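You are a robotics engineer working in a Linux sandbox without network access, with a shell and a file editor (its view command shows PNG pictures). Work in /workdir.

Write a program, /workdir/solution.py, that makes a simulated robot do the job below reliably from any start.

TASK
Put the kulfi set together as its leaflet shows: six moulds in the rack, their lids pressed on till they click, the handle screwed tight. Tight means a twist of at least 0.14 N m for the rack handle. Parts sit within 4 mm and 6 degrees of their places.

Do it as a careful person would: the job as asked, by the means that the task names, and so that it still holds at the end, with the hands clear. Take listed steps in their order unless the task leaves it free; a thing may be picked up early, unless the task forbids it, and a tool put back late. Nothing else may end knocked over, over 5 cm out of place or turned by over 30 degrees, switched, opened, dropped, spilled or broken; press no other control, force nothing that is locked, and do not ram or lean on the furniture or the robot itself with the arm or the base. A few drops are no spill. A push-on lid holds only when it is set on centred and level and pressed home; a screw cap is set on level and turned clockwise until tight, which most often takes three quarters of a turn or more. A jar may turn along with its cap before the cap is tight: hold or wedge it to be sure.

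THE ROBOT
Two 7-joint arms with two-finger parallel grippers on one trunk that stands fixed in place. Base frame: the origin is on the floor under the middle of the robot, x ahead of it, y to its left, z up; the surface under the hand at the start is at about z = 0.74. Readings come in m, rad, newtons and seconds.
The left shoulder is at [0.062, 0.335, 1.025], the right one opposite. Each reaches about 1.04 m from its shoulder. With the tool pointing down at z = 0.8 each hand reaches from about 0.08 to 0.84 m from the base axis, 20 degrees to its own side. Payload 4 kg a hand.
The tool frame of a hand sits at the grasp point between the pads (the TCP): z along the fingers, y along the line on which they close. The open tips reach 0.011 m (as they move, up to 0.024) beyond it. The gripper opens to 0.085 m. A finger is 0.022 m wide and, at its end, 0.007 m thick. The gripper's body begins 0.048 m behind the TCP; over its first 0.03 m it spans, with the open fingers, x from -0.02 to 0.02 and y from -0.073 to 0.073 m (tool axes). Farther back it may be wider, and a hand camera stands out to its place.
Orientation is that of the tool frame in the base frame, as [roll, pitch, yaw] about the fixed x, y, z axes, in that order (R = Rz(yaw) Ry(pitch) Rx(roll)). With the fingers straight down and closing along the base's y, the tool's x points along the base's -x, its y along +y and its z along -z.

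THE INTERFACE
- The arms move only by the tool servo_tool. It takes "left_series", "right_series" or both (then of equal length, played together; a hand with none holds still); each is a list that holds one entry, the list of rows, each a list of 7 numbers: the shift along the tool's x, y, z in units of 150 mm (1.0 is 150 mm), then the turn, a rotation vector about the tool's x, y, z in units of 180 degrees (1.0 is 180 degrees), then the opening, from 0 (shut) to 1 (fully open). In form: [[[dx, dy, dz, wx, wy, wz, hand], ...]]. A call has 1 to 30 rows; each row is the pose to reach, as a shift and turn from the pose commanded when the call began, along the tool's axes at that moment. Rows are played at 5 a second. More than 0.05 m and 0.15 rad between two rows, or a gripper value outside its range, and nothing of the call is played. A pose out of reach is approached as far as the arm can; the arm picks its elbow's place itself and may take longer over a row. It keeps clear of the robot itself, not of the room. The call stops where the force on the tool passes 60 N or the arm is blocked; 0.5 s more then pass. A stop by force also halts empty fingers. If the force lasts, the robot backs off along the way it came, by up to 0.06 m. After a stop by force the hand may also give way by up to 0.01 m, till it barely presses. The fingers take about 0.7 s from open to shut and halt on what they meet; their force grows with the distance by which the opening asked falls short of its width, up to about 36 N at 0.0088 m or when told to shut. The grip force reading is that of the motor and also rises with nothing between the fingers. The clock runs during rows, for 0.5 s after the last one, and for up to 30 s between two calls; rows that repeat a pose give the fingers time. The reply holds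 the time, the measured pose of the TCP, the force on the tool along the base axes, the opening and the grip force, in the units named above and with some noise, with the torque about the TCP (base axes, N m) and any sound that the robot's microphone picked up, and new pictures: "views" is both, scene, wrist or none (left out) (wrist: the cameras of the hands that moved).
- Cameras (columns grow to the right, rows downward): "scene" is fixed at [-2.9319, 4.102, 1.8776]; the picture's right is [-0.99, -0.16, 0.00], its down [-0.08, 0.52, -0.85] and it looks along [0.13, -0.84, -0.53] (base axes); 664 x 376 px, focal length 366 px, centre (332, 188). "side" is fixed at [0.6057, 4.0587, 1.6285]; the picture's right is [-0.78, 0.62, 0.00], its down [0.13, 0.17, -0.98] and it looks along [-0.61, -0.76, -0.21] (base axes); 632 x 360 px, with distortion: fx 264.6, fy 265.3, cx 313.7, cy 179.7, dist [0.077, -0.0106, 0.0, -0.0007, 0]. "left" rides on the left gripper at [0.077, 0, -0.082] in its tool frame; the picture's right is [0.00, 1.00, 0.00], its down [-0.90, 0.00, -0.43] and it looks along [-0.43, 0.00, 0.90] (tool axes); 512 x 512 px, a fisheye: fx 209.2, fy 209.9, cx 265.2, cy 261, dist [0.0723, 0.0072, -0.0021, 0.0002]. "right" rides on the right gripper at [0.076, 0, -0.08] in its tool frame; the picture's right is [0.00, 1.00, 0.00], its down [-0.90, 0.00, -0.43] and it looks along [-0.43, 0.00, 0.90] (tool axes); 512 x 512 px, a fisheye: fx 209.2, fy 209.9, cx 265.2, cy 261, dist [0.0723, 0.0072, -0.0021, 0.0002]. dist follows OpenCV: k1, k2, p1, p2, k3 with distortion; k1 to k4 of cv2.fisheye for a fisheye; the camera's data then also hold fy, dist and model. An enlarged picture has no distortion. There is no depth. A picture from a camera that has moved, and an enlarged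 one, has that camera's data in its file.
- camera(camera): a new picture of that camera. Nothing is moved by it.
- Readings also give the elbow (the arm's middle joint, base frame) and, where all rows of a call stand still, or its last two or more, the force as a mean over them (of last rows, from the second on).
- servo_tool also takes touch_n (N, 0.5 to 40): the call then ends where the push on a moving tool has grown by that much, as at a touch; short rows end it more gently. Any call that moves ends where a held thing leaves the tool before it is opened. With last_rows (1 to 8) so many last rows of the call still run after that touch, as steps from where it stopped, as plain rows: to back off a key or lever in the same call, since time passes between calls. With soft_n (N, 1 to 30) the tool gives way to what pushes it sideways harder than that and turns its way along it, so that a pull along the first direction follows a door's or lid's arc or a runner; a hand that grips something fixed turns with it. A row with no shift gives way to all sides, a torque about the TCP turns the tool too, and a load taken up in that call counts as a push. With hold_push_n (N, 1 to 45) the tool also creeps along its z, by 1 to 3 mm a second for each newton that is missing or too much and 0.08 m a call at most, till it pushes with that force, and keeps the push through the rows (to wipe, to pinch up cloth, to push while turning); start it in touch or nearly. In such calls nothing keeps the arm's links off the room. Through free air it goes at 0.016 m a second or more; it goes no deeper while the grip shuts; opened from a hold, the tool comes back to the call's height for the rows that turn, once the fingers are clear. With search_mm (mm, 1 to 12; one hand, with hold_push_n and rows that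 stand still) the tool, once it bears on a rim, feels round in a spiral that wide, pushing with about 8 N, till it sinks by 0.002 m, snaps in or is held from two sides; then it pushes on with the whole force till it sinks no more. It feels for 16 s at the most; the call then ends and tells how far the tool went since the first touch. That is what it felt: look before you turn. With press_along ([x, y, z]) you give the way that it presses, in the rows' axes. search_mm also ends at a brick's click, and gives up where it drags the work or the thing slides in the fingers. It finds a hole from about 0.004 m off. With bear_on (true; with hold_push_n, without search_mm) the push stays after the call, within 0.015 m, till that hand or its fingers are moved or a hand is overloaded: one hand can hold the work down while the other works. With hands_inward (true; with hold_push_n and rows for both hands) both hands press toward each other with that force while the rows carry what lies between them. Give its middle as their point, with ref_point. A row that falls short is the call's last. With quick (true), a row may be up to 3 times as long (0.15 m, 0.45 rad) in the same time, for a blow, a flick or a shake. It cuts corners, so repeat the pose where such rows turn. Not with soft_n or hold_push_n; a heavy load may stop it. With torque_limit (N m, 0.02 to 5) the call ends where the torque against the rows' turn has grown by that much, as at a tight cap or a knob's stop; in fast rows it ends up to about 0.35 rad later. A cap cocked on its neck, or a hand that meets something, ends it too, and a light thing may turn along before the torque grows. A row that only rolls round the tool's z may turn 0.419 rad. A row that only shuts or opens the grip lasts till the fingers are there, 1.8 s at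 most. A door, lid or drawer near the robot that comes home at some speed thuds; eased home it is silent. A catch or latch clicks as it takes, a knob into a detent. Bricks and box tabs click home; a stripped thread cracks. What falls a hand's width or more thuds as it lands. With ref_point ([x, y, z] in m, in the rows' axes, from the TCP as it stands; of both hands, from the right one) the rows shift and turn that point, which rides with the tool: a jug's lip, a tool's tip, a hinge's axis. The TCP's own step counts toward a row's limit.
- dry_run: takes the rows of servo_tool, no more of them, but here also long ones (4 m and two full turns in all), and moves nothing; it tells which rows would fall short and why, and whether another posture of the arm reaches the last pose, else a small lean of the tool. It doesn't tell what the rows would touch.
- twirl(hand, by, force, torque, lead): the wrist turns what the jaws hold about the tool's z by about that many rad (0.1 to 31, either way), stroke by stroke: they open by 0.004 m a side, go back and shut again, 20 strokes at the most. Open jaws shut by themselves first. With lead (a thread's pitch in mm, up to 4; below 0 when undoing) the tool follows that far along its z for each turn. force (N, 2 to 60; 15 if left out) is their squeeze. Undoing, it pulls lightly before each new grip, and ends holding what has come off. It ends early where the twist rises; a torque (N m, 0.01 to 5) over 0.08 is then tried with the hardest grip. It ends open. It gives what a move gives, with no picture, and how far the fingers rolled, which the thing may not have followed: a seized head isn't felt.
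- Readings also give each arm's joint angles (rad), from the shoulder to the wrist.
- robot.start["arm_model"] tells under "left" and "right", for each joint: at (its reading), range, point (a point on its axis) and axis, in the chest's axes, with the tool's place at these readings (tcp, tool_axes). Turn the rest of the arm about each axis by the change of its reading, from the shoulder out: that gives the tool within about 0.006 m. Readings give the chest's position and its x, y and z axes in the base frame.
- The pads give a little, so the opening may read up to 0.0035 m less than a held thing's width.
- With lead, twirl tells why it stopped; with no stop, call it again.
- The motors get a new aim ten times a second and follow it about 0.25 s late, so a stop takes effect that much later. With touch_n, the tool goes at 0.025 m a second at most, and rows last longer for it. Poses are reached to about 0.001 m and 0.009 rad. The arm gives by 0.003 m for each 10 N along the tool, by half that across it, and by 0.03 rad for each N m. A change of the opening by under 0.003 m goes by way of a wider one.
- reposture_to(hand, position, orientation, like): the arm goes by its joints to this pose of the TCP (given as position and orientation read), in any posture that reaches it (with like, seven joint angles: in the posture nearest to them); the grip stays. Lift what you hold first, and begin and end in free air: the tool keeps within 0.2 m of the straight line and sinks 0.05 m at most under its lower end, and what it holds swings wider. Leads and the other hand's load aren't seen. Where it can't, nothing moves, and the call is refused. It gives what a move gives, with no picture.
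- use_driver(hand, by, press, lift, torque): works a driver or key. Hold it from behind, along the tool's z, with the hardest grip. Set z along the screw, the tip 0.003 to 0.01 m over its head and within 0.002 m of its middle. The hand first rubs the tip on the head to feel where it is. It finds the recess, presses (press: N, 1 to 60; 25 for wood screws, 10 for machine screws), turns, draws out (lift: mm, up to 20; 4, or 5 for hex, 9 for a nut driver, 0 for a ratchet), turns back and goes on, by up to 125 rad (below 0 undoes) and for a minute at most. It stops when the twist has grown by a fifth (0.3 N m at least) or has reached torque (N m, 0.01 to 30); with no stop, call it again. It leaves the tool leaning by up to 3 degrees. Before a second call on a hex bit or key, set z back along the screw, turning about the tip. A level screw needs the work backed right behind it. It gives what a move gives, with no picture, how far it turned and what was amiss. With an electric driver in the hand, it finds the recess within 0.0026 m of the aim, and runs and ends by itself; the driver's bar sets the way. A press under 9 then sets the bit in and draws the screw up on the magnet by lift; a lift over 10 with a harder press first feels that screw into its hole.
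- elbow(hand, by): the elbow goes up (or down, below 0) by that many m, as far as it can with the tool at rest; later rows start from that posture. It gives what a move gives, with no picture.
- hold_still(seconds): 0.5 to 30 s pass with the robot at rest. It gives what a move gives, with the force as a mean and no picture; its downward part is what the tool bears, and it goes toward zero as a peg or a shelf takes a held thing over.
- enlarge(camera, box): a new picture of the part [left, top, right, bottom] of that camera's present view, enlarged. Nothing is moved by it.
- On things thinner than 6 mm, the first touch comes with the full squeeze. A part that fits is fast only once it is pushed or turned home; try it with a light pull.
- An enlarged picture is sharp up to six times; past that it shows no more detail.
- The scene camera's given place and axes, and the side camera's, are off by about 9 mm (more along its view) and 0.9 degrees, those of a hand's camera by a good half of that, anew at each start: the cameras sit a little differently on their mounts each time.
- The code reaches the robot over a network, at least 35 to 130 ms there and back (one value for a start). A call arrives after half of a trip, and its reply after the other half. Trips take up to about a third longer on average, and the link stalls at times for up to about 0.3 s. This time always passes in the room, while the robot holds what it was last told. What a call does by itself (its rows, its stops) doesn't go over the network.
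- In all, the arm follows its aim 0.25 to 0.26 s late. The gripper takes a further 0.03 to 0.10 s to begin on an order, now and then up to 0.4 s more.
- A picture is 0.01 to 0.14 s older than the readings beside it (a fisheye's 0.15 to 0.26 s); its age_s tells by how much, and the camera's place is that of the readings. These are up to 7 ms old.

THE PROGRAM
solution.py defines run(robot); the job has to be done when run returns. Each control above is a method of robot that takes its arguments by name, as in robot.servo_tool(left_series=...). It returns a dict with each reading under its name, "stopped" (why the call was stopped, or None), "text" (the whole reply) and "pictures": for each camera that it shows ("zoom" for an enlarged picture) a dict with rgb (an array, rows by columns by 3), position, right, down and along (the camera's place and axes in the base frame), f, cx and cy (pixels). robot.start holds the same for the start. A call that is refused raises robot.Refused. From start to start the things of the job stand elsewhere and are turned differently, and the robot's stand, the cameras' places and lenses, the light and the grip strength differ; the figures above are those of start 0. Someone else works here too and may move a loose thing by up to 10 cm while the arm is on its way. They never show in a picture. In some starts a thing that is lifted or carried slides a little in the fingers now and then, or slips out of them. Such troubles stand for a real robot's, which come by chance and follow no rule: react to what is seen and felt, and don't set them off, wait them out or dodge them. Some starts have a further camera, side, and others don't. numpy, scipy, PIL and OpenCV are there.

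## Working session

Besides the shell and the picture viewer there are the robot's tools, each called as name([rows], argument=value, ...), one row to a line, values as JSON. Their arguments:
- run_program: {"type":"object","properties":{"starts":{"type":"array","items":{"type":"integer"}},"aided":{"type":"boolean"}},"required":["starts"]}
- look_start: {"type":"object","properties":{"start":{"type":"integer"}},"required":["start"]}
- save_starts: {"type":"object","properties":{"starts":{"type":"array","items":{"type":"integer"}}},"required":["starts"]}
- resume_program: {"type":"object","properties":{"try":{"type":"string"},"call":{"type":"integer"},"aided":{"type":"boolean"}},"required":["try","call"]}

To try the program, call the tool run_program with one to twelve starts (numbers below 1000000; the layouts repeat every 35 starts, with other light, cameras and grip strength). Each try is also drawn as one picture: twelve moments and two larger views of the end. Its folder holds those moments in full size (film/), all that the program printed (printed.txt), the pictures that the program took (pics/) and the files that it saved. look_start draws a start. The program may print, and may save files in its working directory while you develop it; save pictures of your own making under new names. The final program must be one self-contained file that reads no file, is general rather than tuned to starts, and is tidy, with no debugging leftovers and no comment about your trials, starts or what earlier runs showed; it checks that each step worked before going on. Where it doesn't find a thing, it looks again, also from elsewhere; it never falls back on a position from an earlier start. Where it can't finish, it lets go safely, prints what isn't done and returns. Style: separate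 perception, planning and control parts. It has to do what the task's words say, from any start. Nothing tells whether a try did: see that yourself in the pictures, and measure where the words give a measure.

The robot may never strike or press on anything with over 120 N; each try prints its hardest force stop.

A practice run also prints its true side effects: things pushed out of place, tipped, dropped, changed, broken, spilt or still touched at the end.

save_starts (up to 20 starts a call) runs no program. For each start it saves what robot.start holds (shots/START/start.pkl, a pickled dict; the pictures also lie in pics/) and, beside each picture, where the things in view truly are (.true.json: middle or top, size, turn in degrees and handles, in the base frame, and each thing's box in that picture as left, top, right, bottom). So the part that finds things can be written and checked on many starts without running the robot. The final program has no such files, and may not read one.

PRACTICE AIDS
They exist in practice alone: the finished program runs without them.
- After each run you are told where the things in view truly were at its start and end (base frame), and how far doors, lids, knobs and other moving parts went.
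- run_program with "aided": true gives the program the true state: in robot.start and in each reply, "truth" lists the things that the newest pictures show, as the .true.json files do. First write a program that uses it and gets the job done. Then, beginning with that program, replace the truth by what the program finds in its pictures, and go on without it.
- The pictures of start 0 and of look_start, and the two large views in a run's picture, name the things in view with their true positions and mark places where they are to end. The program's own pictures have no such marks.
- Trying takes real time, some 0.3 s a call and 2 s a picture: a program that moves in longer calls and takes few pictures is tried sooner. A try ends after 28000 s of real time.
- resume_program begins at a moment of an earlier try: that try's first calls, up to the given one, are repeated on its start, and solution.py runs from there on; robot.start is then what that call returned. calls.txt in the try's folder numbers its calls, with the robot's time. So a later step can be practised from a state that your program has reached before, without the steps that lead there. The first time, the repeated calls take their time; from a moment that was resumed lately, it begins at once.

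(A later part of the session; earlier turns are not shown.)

```bash
cd /workdir && cat src/20_view.py
```

```text
# ======================================================================================
# Perception
# ======================================================================================

class View:
    """A picture of a hand's camera. The mount is that camera's error: a shift and a turn in its own axes."""

    def __init__(self, picture, mount, tool, width, table=None, load=None):
        self.picture, self.tool, self.width, self.load = picture, tool, width, load
        self.image = cv2.GaussianBlur(picture["rgb"].astype(np.float32), (0, 0), 0.7)
        self.remount(mount)
        self.table = self.table_colour() if table is None else table

    def remount(self, mount):
        stated = Pose(np.array(self.picture["position"]),
                      np.stack([self.picture[k] for k in ("right", "down", "along")], 1))
        self.camera = stated @ Pose(mount[:3], turn(mount[3:]))
        self.eye, self.mount = self.camera.p, mount
        return self

    def project(self, points):
        return project(self.picture, (points - self.eye) @ self.camera.R)

    def sample(self, pixels, image=None):
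        pixels = pixels.astype(np.float32)
        return cv2.remap(self.image if image is None else image, pixels[..., 0], pixels[..., 1],
                         cv2.INTER_LINEAR, borderMode=cv2.BORDER_REPLICATE)

    def table_colour(self):
        """The logarithm of the table's colour round the camera's foot."""
        points = np.stack(np.meshgrid(*[np.linspace(-0.3, 0.3, 40)] * 2, [0]), -1)[:, :, 0] + [*self.eye[:2], TABLE]
        use = self.shows(points) & (points[..., 0] > 0.32) & (points[..., 1] > -0.46)
        if use.sum() < 20:
            return np.median(np.log(self.image + 4), (0, 1))
        return np.median(np.log(self.sample(self.project(points))[use] + 4), 0)

    def tone(self, points):
        """Brightness, redness and blueness against the table's, for a sheet of points."""
        red, green, blue = np.moveaxis(np.log(self.sample(self.project(points)) + 4) - self.table, 2, 0)
        return np.dstack([(red + green + blue) / 3, red - green, blue - (red + green) / 2]).astype(np.float32)

    def shows(self, points, margin=0.001):
        """Which points lie inside the picture and not behind the gripper or its load."""
        pixels = self.project(points)
        rows, columns = self.image.shape[:2]
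        seen = (pixels.min(-1) > 3) & (pixels[..., 0] < columns - 4) & (pixels[..., 1] < rows - 4)
        if "dist" in self.picture:
            seen &= np.linalg.norm(pixels - [self.picture["cx"], self.picture["cy"]], axis=-1) < 0.475 * columns
        to_tool = self.tool.inverse()
        eye = to_tool.place(self.eye)
        rays = to_tool.place(points) - eye
        rays = np.where(np.abs(rays) < 1e-9, 1e-9, rays)
        for box in finger_boxes(self.width):
            a, b = (box[0::2] - margin - eye) / rays, (box[1::2] + margin - eye) / rays
            enter, leave = np.minimum(a, b).max(-1), np.maximum(a, b).min(-1)
            seen &= (enter > np.minimum(leave, 1)) | (leave < 0)
        for piece in self.load.moved(self.tool).pieces(12) if self.load else []:
            seen &= ~hidden_by(self, hull_of(self, piece), points, 0.006)
        return seen


def project(lens, points):
    """Pixels of points that are given in the camera's own axes."""
    if "dist" in lens:
        radius = np.maximum(np.hypot(points[..., 0], points[..., 1]), 1e-9)
        angle = np.arctan2(radius, points[..., 2])
        scale = angle * np.polyval([*lens["dist"][::-1], 1], angle ** 2) / radius
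    else:
        scale = 1 / np.maximum(points[..., 2], 1e-3)
    focal = [lens["f"], lens.get("fy", lens["f"])]
    return points[..., :2] * scale[..., None] * focal + [lens["cx"] - 0.5, lens["cy"] - 0.5]


# ---------------------------------------------------------------- outlines of the parts

def hull_of(view, points):
    """The corners of the outline of a convex set of points, in order."""
    toward = axes_from(points.mean(0) - view.eye, np.array([0.6, 0.7, 0.4]))
    local = (points - view.eye) @ toward
    flat = (local[:, :2] / np.maximum(local[:, 2:], 1e-3)).astype(np.float32)
    return points[cv2.convexHull(flat, returnPoints=False)[:, 0]]


def hidden_by(view, hull, points, slack):
    """Which points lie behind that outline, or less than the slack beside it."""
    rays, corners = points - view.eye, hull - view.eye
    walls = unit(np.cross(corners, np.roll(corners, -1, 0)))
    walls *= np.sign(walls @ corners.mean(0))[:, None]
    return (rays @ walls.T).min(-1) > -slack


def strung(corners, spacing, sight=UP):
    """Points along a closed polygon, evenly spaced as seen along a line of sight, and its direction at each."""
    sides = np.roll(corners, -1, 0) - corners
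    lengths = np.linalg.norm(np.cross(sides, sight), axis=1)
    ends = np.cumsum(lengths)
    at = np.arange(spacing / 2, ends[-1], spacing)
    k = np.searchsorted(ends, at)
    return corners[k] + sides[k] * (1 - (ends[k] - at) / lengths[k])[:, None], unit(sides[k])


def circle(part, offset, radius, spacing):
    count = int(2 * np.pi * radius / spacing)
    out = level(np.arange(count) * 2 * np.pi / count) @ part.pose.R.T
    return part.pose.place(offset) + radius * out, np.cross(part.pose.axis, out), out


def outline(view, parts, covers=(), spacing=0.002):
    """The edges of these parts that the view should show: points, and the edge's direction at each."""
    pieces = [(part, piece) for part in [*parts, *covers] for piece in part.pieces(96 if part.kind == "rack" else 48)]
    hulls = [hull_of(view, piece) for _, piece in pieces]
    found = []
    for k, (part, piece) in enumerate(pieces):
        if part not in parts:
            continue
        plate = part.kind == "rack" and np.ptp(piece[:, 0]) > PLATE_RADIUS
        edges = [strung(hulls[k], spacing * (2 if plate else 1), unit(piece.mean(0) - view.eye))]
        if part.kind == "mould" and (view.eye - part.along(MOULD_LENGTH)) @ part.pose.axis > 0.02:
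            points, ahead, _ = circle(part, MOULD_LENGTH * UP, MOULD_RADIUS - 0.0004, spacing)
            inner = hidden_by(view, hulls[k], points, -0.0012)
            edges.append((points[inner], ahead[inner]))
        if plate:
            for hole in range(6):
                points, ahead, out = circle(part, hole_offset(hole) + PLATE_HEIGHT * UP, HOLE_RADIUS, spacing)
                sharp = (unit(view.eye - points) * out).sum(1) > -0.1
                edges.append((points[sharp], ahead[sharp]))
        points, ahead = (np.vstack(column) for column in zip(*edges))
        seen = view.shows(points)
        for j, (other, other_piece) in enumerate(pieces):
            if j == k:
                continue
            behind = hidden_by(view, hulls[j], points, 0.0007)
            if other.kind == "rack":
                behind &= points[:, 2] < other_piece[:, 2].max() + 0.003
            elif part.kind == "rack" or (part.kind, other.kind) == ("mould", "lid"):
                behind &= points[:, 2] < other_piece[:, 2].max()
            elif other is not part:
                behind &= np.linalg.norm(other.middle - view.eye) < np.linalg.norm(part.middle - view.eye)
            seen &= ~behind
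        found.append((points[seen], ahead[seen]))
    return tuple(np.vstack(column) for column in zip(*found))


# ---------------------------------------------------------------- fitting outlines to edges

class EdgeSearch:
    """The edges that a picture has across an outline, up to so many pixels to either side of it."""

    def __init__(self, view, points, ahead, reach):
        self.pixels = view.project(points)
        tangents = unit(view.project(points + 1e-4 * ahead) - self.pixels)
        self.normals = tangents[:, ::-1] * [1, -1]
        steps = np.arange(-np.ceil(reach) - 1.5, np.ceil(reach) + 1.6, 0.5)
        lines = self.pixels[:, None] + steps[:, None] * self.normals[:, None]
        strips = np.stack([view.sample(lines + s * tangents[:, None]) for s in (-1.5, 0, 1.5)])
        colours = strips.mean(0)
        across = np.linalg.norm(colours[:, 3:] - colours[:, :-3], axis=2) / 1.5
        lengthwise = np.linalg.norm(strips[2] - strips[0], axis=2)[:, 1:-2] / 3
        contrast = across / (0.02 * colours.mean(2)[:, 1:-2] + 1.5)
        before, here, after = across[:, :-2], across[:, 1:-1], across[:, 2:]
        peak = (here >= before) & (here > after) & (here > 1.5 * lengthwise[:, 1:-1])
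        self.steps = steps[2:-3] + 0.25
        self.offsets = self.steps + 0.25 * (before - after) / np.minimum(before - 2 * here + after, -1e-6)
        self.strength = peak * (contrast ** 2 / (contrast ** 2 + 1))[:, 1:-1]

    def votes(self, shifts, blur):
        """The support for each row of shifts, a shift being a number of pixels for each point."""
        near = np.zeros_like(self.strength)
        for step in np.arange(-int(4 * blur), int(4 * blur) + 1):
            near = np.maximum(near, np.roll(self.strength, step, 1) * np.exp(-0.5 * (step / 2 / blur) ** 2))
        index = np.rint((shifts - self.steps[0]) * 2).astype(int)
        inside = (index >= 0) & (index < len(self.steps))
        return (near[np.arange(len(near)), np.clip(index, 0, len(self.steps) - 1)] * inside).sum(1)

    def nearest(self, blur):
        """For each point the offset of its best edge, and a weight for it."""
        weights = self.strength * np.exp(-0.5 * (self.steps / blur) ** 2)
        rows, best = np.arange(len(weights)), weights.argmax(1)
        return np.where(weights.max(1) > 0, self.offsets[rows, best], 0), weights[rows, best]


def fit(views, parts, play, axes=np.eye(3), pivot=None, covers=()):
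    """Moves the parts, as one body, onto the edges in the views.

    The play tells how far they may be off: three shifts and three turns in the given axes, about the pivot.
    Returns the moved parts and the share of their outline that lies on edges.
    """
    play = np.asarray(play, float)
    free = np.flatnonzero(play)
    basis = (np.kron(np.eye(2), axes) * play)[:, free]
    pivot = parts[0].middle if pivot is None else pivot
    random = np.random.default_rng(0)
    total, support = np.zeros(len(free)), 0.0
    for span in (1, 0.6, 0.3, 0.12, 0, 0, 0):
        searches, slopes = [], []
        for view in views:
            points, ahead = outline(view, parts, covers)
            if len(points) < 12:
                continue
            moves = basis[:3].T[:, None] + np.cross(basis[3:].T[:, None], points - pivot)
            drift = (view.project(points + 1e-3 * moves) - view.project(points)) / 1e-3
            reach = min(60, 3 + span * np.linalg.norm(drift, axis=(0, 2)).max())
            searches.append(EdgeSearch(view, points, ahead, reach))
            slopes.append((drift * searches[-1].normals).sum(2))
        if not searches:
            return parts, 0.0
        J = np.hstack(slopes)
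        if span:
            tries = np.vstack([np.zeros(len(free)), random.uniform(-span, span, (3000, len(free)))])
            blur = max(0.8, span * np.abs(J).mean() * 0.06 * len(free))
            votes = sum(search.votes(tries @ slope, blur) for search, slope in zip(searches, slopes))
            step = tries[(votes / J.shape[1] - 0.01 * ((total + tries) ** 2).sum(1)).argmax()]
        else:
            offsets, weights = np.hstack([search.nearest(1.0) for search in searches])
            step = np.linalg.solve((J * weights) @ J.T + 4 * np.eye(len(free)), (J * weights) @ offsets - 4 * total)
            support = weights.mean()
        total += step
        move = basis @ step
        parts = [replace(part, pose=part.pose.turned(move[3:], pivot).shifted(move[:3])) for part in parts]
        pivot = pivot + move[:3]
    return parts, support
```

```bash
cd /workdir && cat src/25_find.py
```

```text
def calibrate(views, rack):
    """The camera's mount that makes all these views of the bare rack agree, and the poorest view's support."""
    def rack_at(x):
        return standing("rack", *x[:3])

    def misses(x):
        rows = [np.sqrt(weights) * ((view.remount(x[3:]).project(rack_at(x).pose.place(local)) - edges) * normals).sum(1)
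                for view, (local, edges, normals, weights) in zip(views, matches)]
        return np.concatenate([*rows, x[3:] / np.repeat([0.005, 0.01], 3)])

    x = np.r_[rack.pose.p[:2], heading_of(rack.pose.R[:, 0]), np.zeros(6)]
    racks = [fit([view.remount(x[3:])], [rack], [0.02, 0.02, 0, 0, 0, 0.08])[0] for view in views]
    racks = [fit([view], seen, [0.003, 0.003, 0.012, 0.02, 0.02, 0.03])[0][0] for view, seen in zip(views, racks)]
    for _ in range(3):
        matches = []
        for view, seen in zip(views, racks):
            points, ahead = outline(view, [seen])
            if len(points) < 50:
                return x[3:], rack, 0.0
            search = EdgeSearch(view, points, ahead, 3)
            offsets, weights = search.nearest(1.2)
            matches.append((seen.pose.inverse().place(points), search.pixels + offsets[:, None] * search.normals,
                            search.normals, weights))
        x = least_squares(misses, x, x_scale=1e-3, loss="soft_l1", f_scale=0.5).x
        misses(x)
        racks = [rack_at(x)] * len(views)
    return x[3:], rack_at(x), min(match[3].mean() for match in matches)


# ---------------------------------------------------------------- the table seen from above

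CELL = 0.002
GRID = np.stack(np.meshgrid(np.arange(0.16, 1.08, CELL), np.arange(-0.72, 0.50, CELL), indexing="ij"), -1)


class TopView:
    """Views laid flat at some height and blended; the steeper a view looks down on a cell, the more it counts."""

    def __init__(self, views, height):
        points = np.dstack([GRID, np.full(GRID.shape[:2], TABLE + height)])
        weights = []
        for view in views:
            shown = cv2.erode(view.shows(points[::4, ::4], 0.005).astype(np.uint8), None)
            shown = cv2.resize(shown, GRID.shape[1::-1], interpolation=cv2.INTER_NEAREST)
            weights.append(shown * unit(view.eye - points)[..., 2] ** 6)
        self.weights = np.array(weights, np.float32)
        self.tones = np.array([view.tone(points) for view in views])
        self.tone = self.blend(self.tones)

    def blend(self, layers):
        return (self.weights[..., None] * layers).sum(0) / (self.weights.sum(0)[..., None] + 0.005)

    @cached_property
    def edges(self):
        """The edges' directions as unit vectors of the doubled angle, shorter where an edge is faint."""
        along_x, along_y = (np.array([cv2.Sobel(tone, -1, *order) / 8 for tone in self.tones]) for order in ((0, 1), (1, 0)))
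        doubled = np.stack([(along_x ** 2 - along_y ** 2).sum(3), 2 * (along_x * along_y).sum(3)], 3)
        return self.blend(doubled / ((along_x ** 2 + along_y ** 2).sum(3, keepdims=True) + 0.03 ** 2))


def peaks(score, floor, count, apart):
    """The cells of the highest peaks of a map."""
    high = (score == ndimage.maximum_filter(score, int(apart / CELL))) & (score > floor)
    return [tuple(cell) for cell in np.argwhere(high)[np.argsort(-score[high])[:count]]]


def plan_of(part):
    """A part's edges as they are seen from far above: points and directions."""
    rings = []
    for piece in part.pieces(36):
        corners = cv2.convexHull(piece[:, :2].astype(np.float32), returnPoints=False)[:, 0]
        rings.append(strung(piece[corners] * [1, 1, 0], 0.001))
    return tuple(np.vstack(column) for column in zip(*rings))


def at_cells(layer, points):
    """A map's values under these points."""
    cells = np.rint((points[..., :2] - GRID[0, 0]) / CELL).astype(int).clip(0, np.array(GRID.shape[:2]) - 1)
    return layer[cells[..., 0], cells[..., 1]]


def match_plan(edges, plan, step, span):
    """For each cell, how well the plan matches the edges there at the best of some headings, and that heading."""
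    best, best_heading = np.zeros((2, *GRID.shape[:2]))
    x, y, columns, rows = cv2.boundingRect(edges.any(2).astype(np.uint8))
    window = np.s_[y:y + rows + 1, x:x + columns + 1]
    for heading in np.radians(np.arange(-span / 2, span / 2, step)):
        points, ahead = (column @ turn(heading * UP).T for column in plan)
        cells = np.rint(points[:, :2] / CELL).astype(int)
        half = np.abs(cells).max(0) + 2
        stencil = np.zeros((*(2 * half + 1), 2), np.float32)
        doubled = np.stack([ahead[:, 1] ** 2 - ahead[:, 0] ** 2, -2 * ahead[:, 0] * ahead[:, 1]], 1)
        np.add.at(stencil, tuple((cells + half).T), doubled / len(points))
        stencil = cv2.GaussianBlur(stencil, (0, 0), 0.6)
        score = sum(cv2.filter2D(edges[window][..., k], -1, stencil[..., k], borderType=cv2.BORDER_CONSTANT) for k in (0, 1))
        best_heading[window][score > best[window]] = heading
        best[window] = np.maximum(best[window], score)
    return best, best_heading


def match_circle(top, radius):
    return match_plan(top.edges, circle(standing("rack", 0, 0), np.zeros(3), radius, 0.001)[:2], 1, 1)[0]


def steepest(views, point, count=2):
    """The views that look down on the point most steeply, among those that show it."""
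    shown = [view for view in views if view.shows(point[None], 0.004)[0]]
    return sorted(shown, key=lambda view: -unit(view.eye - point)[2])[:count]


def find_wall(views):
    """The y of the dark seam where the table meets the wall on the right, or None."""
    top = TopView(views, 0)
    seam = ndimage.gaussian_filter(top.tone[..., 0], (3, 1.5), order=(0, 2))
    seam += 0.2 * ndimage.gaussian_filter(top.tone[..., 2], (3, 3), order=(0, 1))
    seam[ndimage.minimum_filter(top.weights.sum(0), 9) < 0.02] = 0
    rows = (GRID[:, 0, 0] > 0.3) & (GRID[:, 0, 0] < 0.75)
    score = np.median(ndimage.maximum_filter1d(seam[rows], 3, axis=1), axis=0) * (GRID[0, :, 1] < -0.35)
    return GRID[0, score.argmax(), 1] if score.max() > 0.002 else None


def find_leaflet(views):
    """The leaflet's pose, from the straight edge of its foot with bare table before it and paper behind, or None."""
    top = TopView(views, 0.003)
    along = np.arange(-LEAFLET_WIDTH / 2, LEAFLET_WIDTH / 2, 0.001)[:, None] * NORTH
    score, heading = match_plan(top.edges, (along, np.tile(NORTH, (len(along), 1))), 1, 20)
    paper = ndimage.uniform_filter(top.tone[..., 2].clip(0, 0.15), (7, int(LEAFLET_WIDTH / CELL)))
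    score *= (np.roll(paper, -7, 0) - np.roll(paper, 9, 0)).clip(0) * (np.abs(GRID[..., 0] - 0.8) < 0.2) * (GRID[..., 1] < 0.2)
    cells = peaks(score, 0.01, 1, 0.05)
    return Pose(np.array([*GRID[cells[0]], TABLE]), turn(heading[cells[0]] * UP)) if cells else None


def on_leaflet(leaflet, points):
    """Which of these points lie where the leaflet stands or where it hides the table."""
    if leaflet is None:
        return np.zeros(points.shape[:-1], bool)
    x, y, _ = np.moveaxis(leaflet.inverse().place(points), -1, 0)
    return (x > -0.008) & (np.abs(y) < LEAFLET_WIDTH / 2 + 0.01 + 0.15 * x)


# ---------------------------------------------------------------- finding the parts

WHITE = (-0.09, 0.2)    # the redness and blueness of white against the table
LID_HUES = {"green": (-0.45, 0.12), "yellow": (0.15, 0.2), "pink": (1.38, 0.1)}    # each with its least strength
SET = {"mould": 6, "green lid": 2, "yellow lid": 2, "pink lid": 2, "handle": 1}
# The share of a part's outline that must lie on edges: where it is expected, to be worth a close look, to be certain.
SEEN, LIKELY, SURE = 0.38, 0.45, 0.55


def likeness(tone, colour):
    """How clearly a tone has a lid's hue, which glare leaves as it is; less than 0 where it doesn't."""
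    (hue, least), (red, blue) = LID_HUES[colour], tone[1:] - WHITE
    return red * np.sin(hue) - blue * np.cos(hue) - 3 * abs(red * np.cos(hue) + blue * np.sin(hue)) - least


def tones_in(views, part):
    """For each view that shows the part, the low, middle and high tones inside its outline."""
    points = part.pieces(16)[0]
    points = points.mean(0) + 0.55 * (points - points.mean(0))
    tones = [view.tone(points[None])[0][view.shows(points)] for view in views]
    return [np.percentile(inside, [20, 50, 80], axis=0) for inside in tones if len(inside) >= 8]


def colour_of(views, part):
    """The lid colour that shows best inside the part's outline in any of the views, or ""."""
    return max([(0, "")] + [(likeness(tone, colour), colour) for _, tone, _ in tones_in(views, part)
                            for colour in COLOURS])[1]


def looks_like(views, part):
    """Whether the tones inside a part's outline fit its kind: even and of no other colour, or grey to black."""
    for low, tone, high in tones_in(views, part)[:1]:
        if part.kind == "lid":
            even = high[0] - low[0] < (0.5 if part.pose.axis[2] > 0.9 else 1.5)
            return even and colour_of(views, part) in ("", part.colour)
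        return abs(tone[1]) < 0.2 and tone[2] > (0.04 if part.kind == "handle" and tone[0] > -1.3 else -0.12)
    return False


def shows_hollow(view, lid):
    """Whether a flat lid has its open side up. Its wall then makes edges inside the rim; its top has but a dimple."""
    spokes = lid.middle + LID_HEIGHT / 2 * UP + level(SPINS)[:, None] * np.arange(0.002, 0.018, 0.001)[:, None]
    tones = view.tone(spokes)[..., 0]
    return np.median(np.ptp(tones[:, 9:], axis=1) - np.ptp(tones[:, :7], axis=1)) > 0.06


def refit(views, part, reach, covers=()):
    """The part as it rests within that reach of where it was, and its support, which is 0 if it looks wrong."""
    if abs(part.pose.axis[2]) > 0.9:
        (part,), support = fit(views, [part], [reach, reach, 0, 0, 0, 0], covers=covers)
        if part.kind == "lid" and support and shows_hollow(views[0], part) != (part.pose.axis[2] < 0):
            part = upturned(part)
    else:
        axes = axes_from(UP, part.pose.axis)
        (part,), support = fit(views, [part], [2 * reach, reach, 0, 0, 0, 30 * reach], axes, covers=covers)
    return part, support * looks_like(views, part)


def refit_load(view):
    """The view's load as the fingers really hold it. It counts as slid only where that fits clearly better."""
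    tool, pivot, best, bar = view.tool, view.tool.place(0.013 * UP), view.load, 0
    load, view = view.load.moved(tool), View(view.picture, view.mount, tool, view.width, view.table)
    for shift, swing, least in ((0.003, 0.04, SEEN), (0.008, 0.15, 0.6), (0.012, 0.5, 0.68)):
        (part,), _ = fit([view], [load], [shift, 0.0015, shift, 0.02, swing, 0.02], tool.R, pivot)
        (part,), support = fit([view], [part], [0.001, 0.001, 0.001, 0.01, 0.02, 0.01], tool.R, pivot)
        if support > max(least, bar):
            print("   load", round(support, 2), ((part.middle - load.middle) @ tool.R * 1000).round(1), np.degrees((part.pose.axis - load.pose.axis) @ tool.R).round(1))  # dev
            best, bar = part.moved(tool.inverse()), support + 0.06
        if bar > 0.9:
            break
    return best


def refit_rack(views, rack, reach):
    """The rack within that reach of where it was, and its support. What it holds may lean, so the plate decides."""
    (plate, *held), rough = fit(views, rack.parts(), [reach, reach, 0, 0, 0, 10 * reach], pivot=rack.plate.pose.p)
    (plate,), fine = fit(views, [plate], [0.0015, 0.0015, 0, 0, 0, 0.01], covers=held)
    return replace(rack, plate=plate), max(rough, fine)


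def refit_seat(view, rack, kind, hole=None):
    """That part in its place on the rack, where it may lean a little about its foot, and its support."""
    if kind == "handle":
        part, others, play = rack.handle or rack.seat(kind), replace(rack, turned=None), [0.001, 0.001, 0.002, 0.04, 0.04, 0]
    else:
        part, others, play = rack.seat(kind, hole), rack.filled(hole, ""), [0.0005, 0.0005, 0.0005, 0.025, 0.025, 0]
    foot = (rack.seat("mould", hole) if kind == "lid" else part).pose.p
    (part,), support = fit([view], [part], play, pivot=foot, covers=others.parts())
    return part, support


def read_rack(view, rack):
    """The rack with what the view clearly shows in its holes and on its stud; else with what was there before."""
    for hole in range(6):
        supports = {kind: refit_seat(view, rack, kind, hole)[1] for kind in ("mould", "lid")}
        print("   hole", hole, *np.round(list(supports.values()), 2), repr(rack.holes[hole]), end=";")  # dev
        if max(supports.values()) > SURE:
            rack = rack.filled(hole, max(supports, key=supports.get))
    support = refit_seat(view, rack, "handle")[1]
    print("   handle", round(support, 2), rack.handle is not None)  # dev
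    return replace(rack, turned=(rack.turned or 0.0) if support > (SEEN if rack.handle else SURE) else None)


def first_moved(view, scene, spot):
    """A thing of the set near the spot that the view doesn't show where it was, or None."""
    for part in scene.loose:
        covers = [other for other in scene.parts() if other is not part]
        if np.linalg.norm(part.middle - spot) > 0.2 or not view.shows(part.pieces(12)[0]).mean() > 0.8:
            continue
        if len(outline(view, [part], covers)[0]) > 0.8 * len(outline(view, [part])[0]):
            support = fit([view], [part], [0.004, 0.004, 0, 0, 0, 0], covers=covers)[1]
            print("      near", part.name, round(support, 2)) if support < 0.55 else 0  # dev
            if support < 0.3:
                return part
    if np.linalg.norm(scene.rack.plate.pose.p - spot) < 0.28 and view.shows(scene.rack.plate.pieces(24)[0]).mean() > 0.5:
        support = refit_rack([view], scene.rack, 0.003)[1]
        print("      near rack", round(support, 2)) if support < 0.55 else 0  # dev
        if support < 0.3:
            return scene.rack.plate
    return None


def find_rack(views, former):
    """The rack that was formerly so, as the view shows it that shows it best, or None."""
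    rings = {"": (PLATE_HEIGHT, HOLE_RADIUS), "mould": (MOULD_SEAT + MOULD_LENGTH, MOULD_RADIUS),
             "lid": (LID_SEAT + LID_HEIGHT, LID_RADIUS)}
    found = []
    for view in views:
        rim = match_circle(TopView([view], PLATE_HEIGHT), PLATE_RADIUS)
        cells = peaks(rim, 0.15, 2, 0.05)
        maps = {content: ndimage.maximum_filter(match_circle(TopView([view], rings[content][0]), rings[content][1]), 3)
                for content in set(former.holes) if cells}
        for cell, spin in product(cells, np.radians(np.arange(-30, 30, 1.5))):
            draft = standing("rack", *GRID[cell], heading_of(former.plate.pose.R[:, 0]) + spin)
            scores = [at_cells(maps[content], draft.pose.place(hole_offset(hole))) for hole, content in enumerate(former.holes)]
            found.append((rim[cell] * np.mean(scores), view, draft))
    quality, view, draft = max(found, key=lambda entry: entry[0], default=(0, None, None))
    if draft is None:
        return None
    rack, support = refit_rack([view], replace(former, plate=draft), 0.004)
    print("   rack quality", round(quality, 2), round(support, 2))  # dev
    return rack if quality > 0.15 and support > SEEN else None


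def work_area(scene):
    """The cells where loose parts may be."""
    points = np.dstack([GRID, np.full(GRID.shape[:2], TABLE)])
    return ((GRID[..., 0] > 0.19) & (GRID[..., 1] > scene.wall) & (GRID[..., 1] < 0.43) & ~on_leaflet(scene.leaflet, points)
            & (np.linalg.norm(points - scene.rack.plate.pose.p, axis=2) > PLATE_RADIUS))


def drafts_by_plan(top, area, shape, span, floor, count):
    """Likely places of a shape, which is a part that rests at the origin."""
    score, heading = match_plan(top.edges, plan_of(shape), min(10, span), span)
    return [shape.moved(Pose(np.array([*GRID[cell], 0]), turn(heading[cell] * UP)))
            for cell in peaks(score * area, floor, count, 0.014)]


def foreign(tone):
    """Where a tone isn't that of the table, in light or in shade."""
    return (np.abs(tone[..., 1]) > 0.12) | (tone[..., 2] > 0.08) | (tone[..., 2] < -0.25)


def stands_alone(top, part):
    """Whether there is bare table round most of the part."""
    points, _ = plan_of(part)
    ring = points + 0.014 * unit(points - points.mean(0))
    return np.mean(~foreign(at_cells(top.tone, ring)) & (at_cells(top.weights.sum(0), ring) > 0.02)) > 0.5


def overlap(part, other):
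    a, b = np.array(posts_of(part)), np.array(posts_of(other))
    return (np.linalg.norm(a[:, None, :2] - b[:, :2], axis=2) < a[:, None, 2] + b[:, 2] - 0.006).any()


def missing(scene, loads):
    """How many parts of each name are neither in the scene nor in a hand."""
    names = [part.name for part in [*scene.parts(), *loads]]
    return {name: count - names.count(name) for name, count in SET.items() if count > names.count(name)}


def coincide(part, other):
    return part.kind == other.kind and np.linalg.norm(part.middle - other.middle) < 0.008


def find_on_rack(close_view, views, rack, name):
    """Parts of that name that may have fallen onto the rack and lie there in any way, each with its support."""
    def refitted(views, part, reach, covers=()):
        axes = axes_from(part.pose.axis, UP + 0.1 * EAST)
        (part,), support = fit(views, [part], [reach] * 3 + [20 * reach] * 2 + [0], axes, covers=covers)
        return part, support * (not any(coincide(part, seated) for seated in rack.parts()))

    colour, _, kind = name.rpartition(" ")
    area, drafts = np.linalg.norm(GRID - rack.plate.pose.p[:2], axis=2) < PLATE_RADIUS, []
    for height in (0.072, 0.10):
        top = TopView([close_view], height)
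        for slope in np.radians([-30, 5, 30, 60, 90]):
            shape = sloping(kind, (TABLE + height) * UP, 0, slope, colour)
            drafts += drafts_by_plan(top, area, shape, 360, 0.25, 6 if colour else 2)
    drafts = [refitted([close_view], draft, 0.008) for draft in drafts
              if looks_like([close_view], draft) and colour in ("", colour_of([close_view], draft))]
    seen = [close_view, *steepest(views, rack.plate.along(LID_SEAT), 3)]
    return [refitted(seen, refitted(seen, draft, 0.015, rack.parts())[0], 0.004, rack.parts())
            for draft, _ in sorted(drafts, key=lambda pair: -pair[1])[:4]]


def find_on_table(views, scene, wanted):
    """Parts of these names that may lie or stand on the table, each with its support."""
    low, high, area = TopView(views, 0.013), TopView(views, HANDLE_LENGTH - 0.004), work_area(scene)
    searches = [(low, standing("lid", 0, 0), 1, 0.2, 16), (low, lying("lid", 0, 0, 0), 180, 0.3, 10),
                (high, standing("handle", 0, 0), 1, 0.1, 30), (low, lying("handle", 0, 0, 0), 360, 0.3, 10),
                (low, lying("mould", 0, 0, 0), 360, 0.22, 24), (low, upturned(standing("mould", 0, 0)), 1, 0.2, 24)]
    drafts = [draft for top, shape, *limits in searches if any(shape.kind in name for name in wanted)
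              for draft in drafts_by_plan(top, area, shape, *limits)]
    found = []
    for draft in scene.loose + drafts:
        seen = steepest(views, draft.middle, 3)
        draft = replace(draft, colour=colour_of(seen, draft) if draft.kind == "lid" else "")
        if draft.name in wanted and stands_alone(low, draft) and looks_like(seen, draft):
            found.append(refit(seen[:2], draft, 0.006, scene.rack.parts()))
    return found


def find_loose(views, close_view, scene, loads):
    """The likeliest loose parts, as many as the set has left, and whether all of those are found for certain.

    A close view of the rack tells of a part that has fallen onto it.
    """
    def likelihood(part, support):
        among_clutter = part.middle[1] > 0.3 or part.middle[0] > 0.88
        return support - 0.1 * among_clutter - 0.15 * sum(coincide(part, other) for other in scene.doubted)

    wanted = missing(replace(scene, loose=[]), loads)
    found = find_on_table(views, scene, wanted)
    if close_view and wanted:
        found += find_on_rack(close_view, views, scene.rack, next(iter(wanted)))
    loose, certain = [], True
    for part, support in sorted(found, key=lambda pair: -likelihood(*pair)):
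        print("     ", part.name, part.middle.round(3), round(support, 2)) if support > .3 and globals().get("VERB") else 0  # dev
        if support > LIKELY and wanted[part.name] and not any(overlap(part, other) for other in loose):
            wanted[part.name] -= 1
            loose.append(part)
            certain &= likelihood(part, support) > SURE
    return loose, certain and not any(wanted.values())


def find_clutter(views, scene):
    """Places (x, y, top) of all else that stands near the parts; it is taken to be as high as the pan support."""
    top = TopView(views, 0.005)
    points = np.dstack([GRID, np.full(GRID.shape[:2], TABLE + 0.005)])[::5, ::5]
    weights = top.weights[:, ::5, ::5].copy()
    for view, weight in zip(views, weights):
        for piece in [piece for part in scene.parts() for piece in part.pieces(16)]:
            footed = np.vstack([piece, piece * [1, 1, 0] + TABLE * UP])
            weight[hidden_by(view, hull_of(view, footed), points, 0.01)] = 0
    odd = np.array([cv2.dilate(foreign(tone).astype(np.uint8), None)[::5, ::5] for tone in ndimage.median_filter(top.tones, (1, 3, 3, 1))])
    there = ((weights * odd).sum(0) > 0.6 * weights.sum(0) + 0.01) & (points[..., 1] > scene.wall + 0.02)
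    there &= ~on_leaflet(scene.leaflet, points)
    there &= np.min([np.linalg.norm(points - part.middle, axis=2) for part in scene.parts()], 0) < 0.2
    rays = np.array([view.eye for view in views])[weights.argmax(0)[there]] - points[there]
    return np.vstack([points[there] + rays / rays[:, 2:] * rise for rise in (0.015, 0.055)])
```

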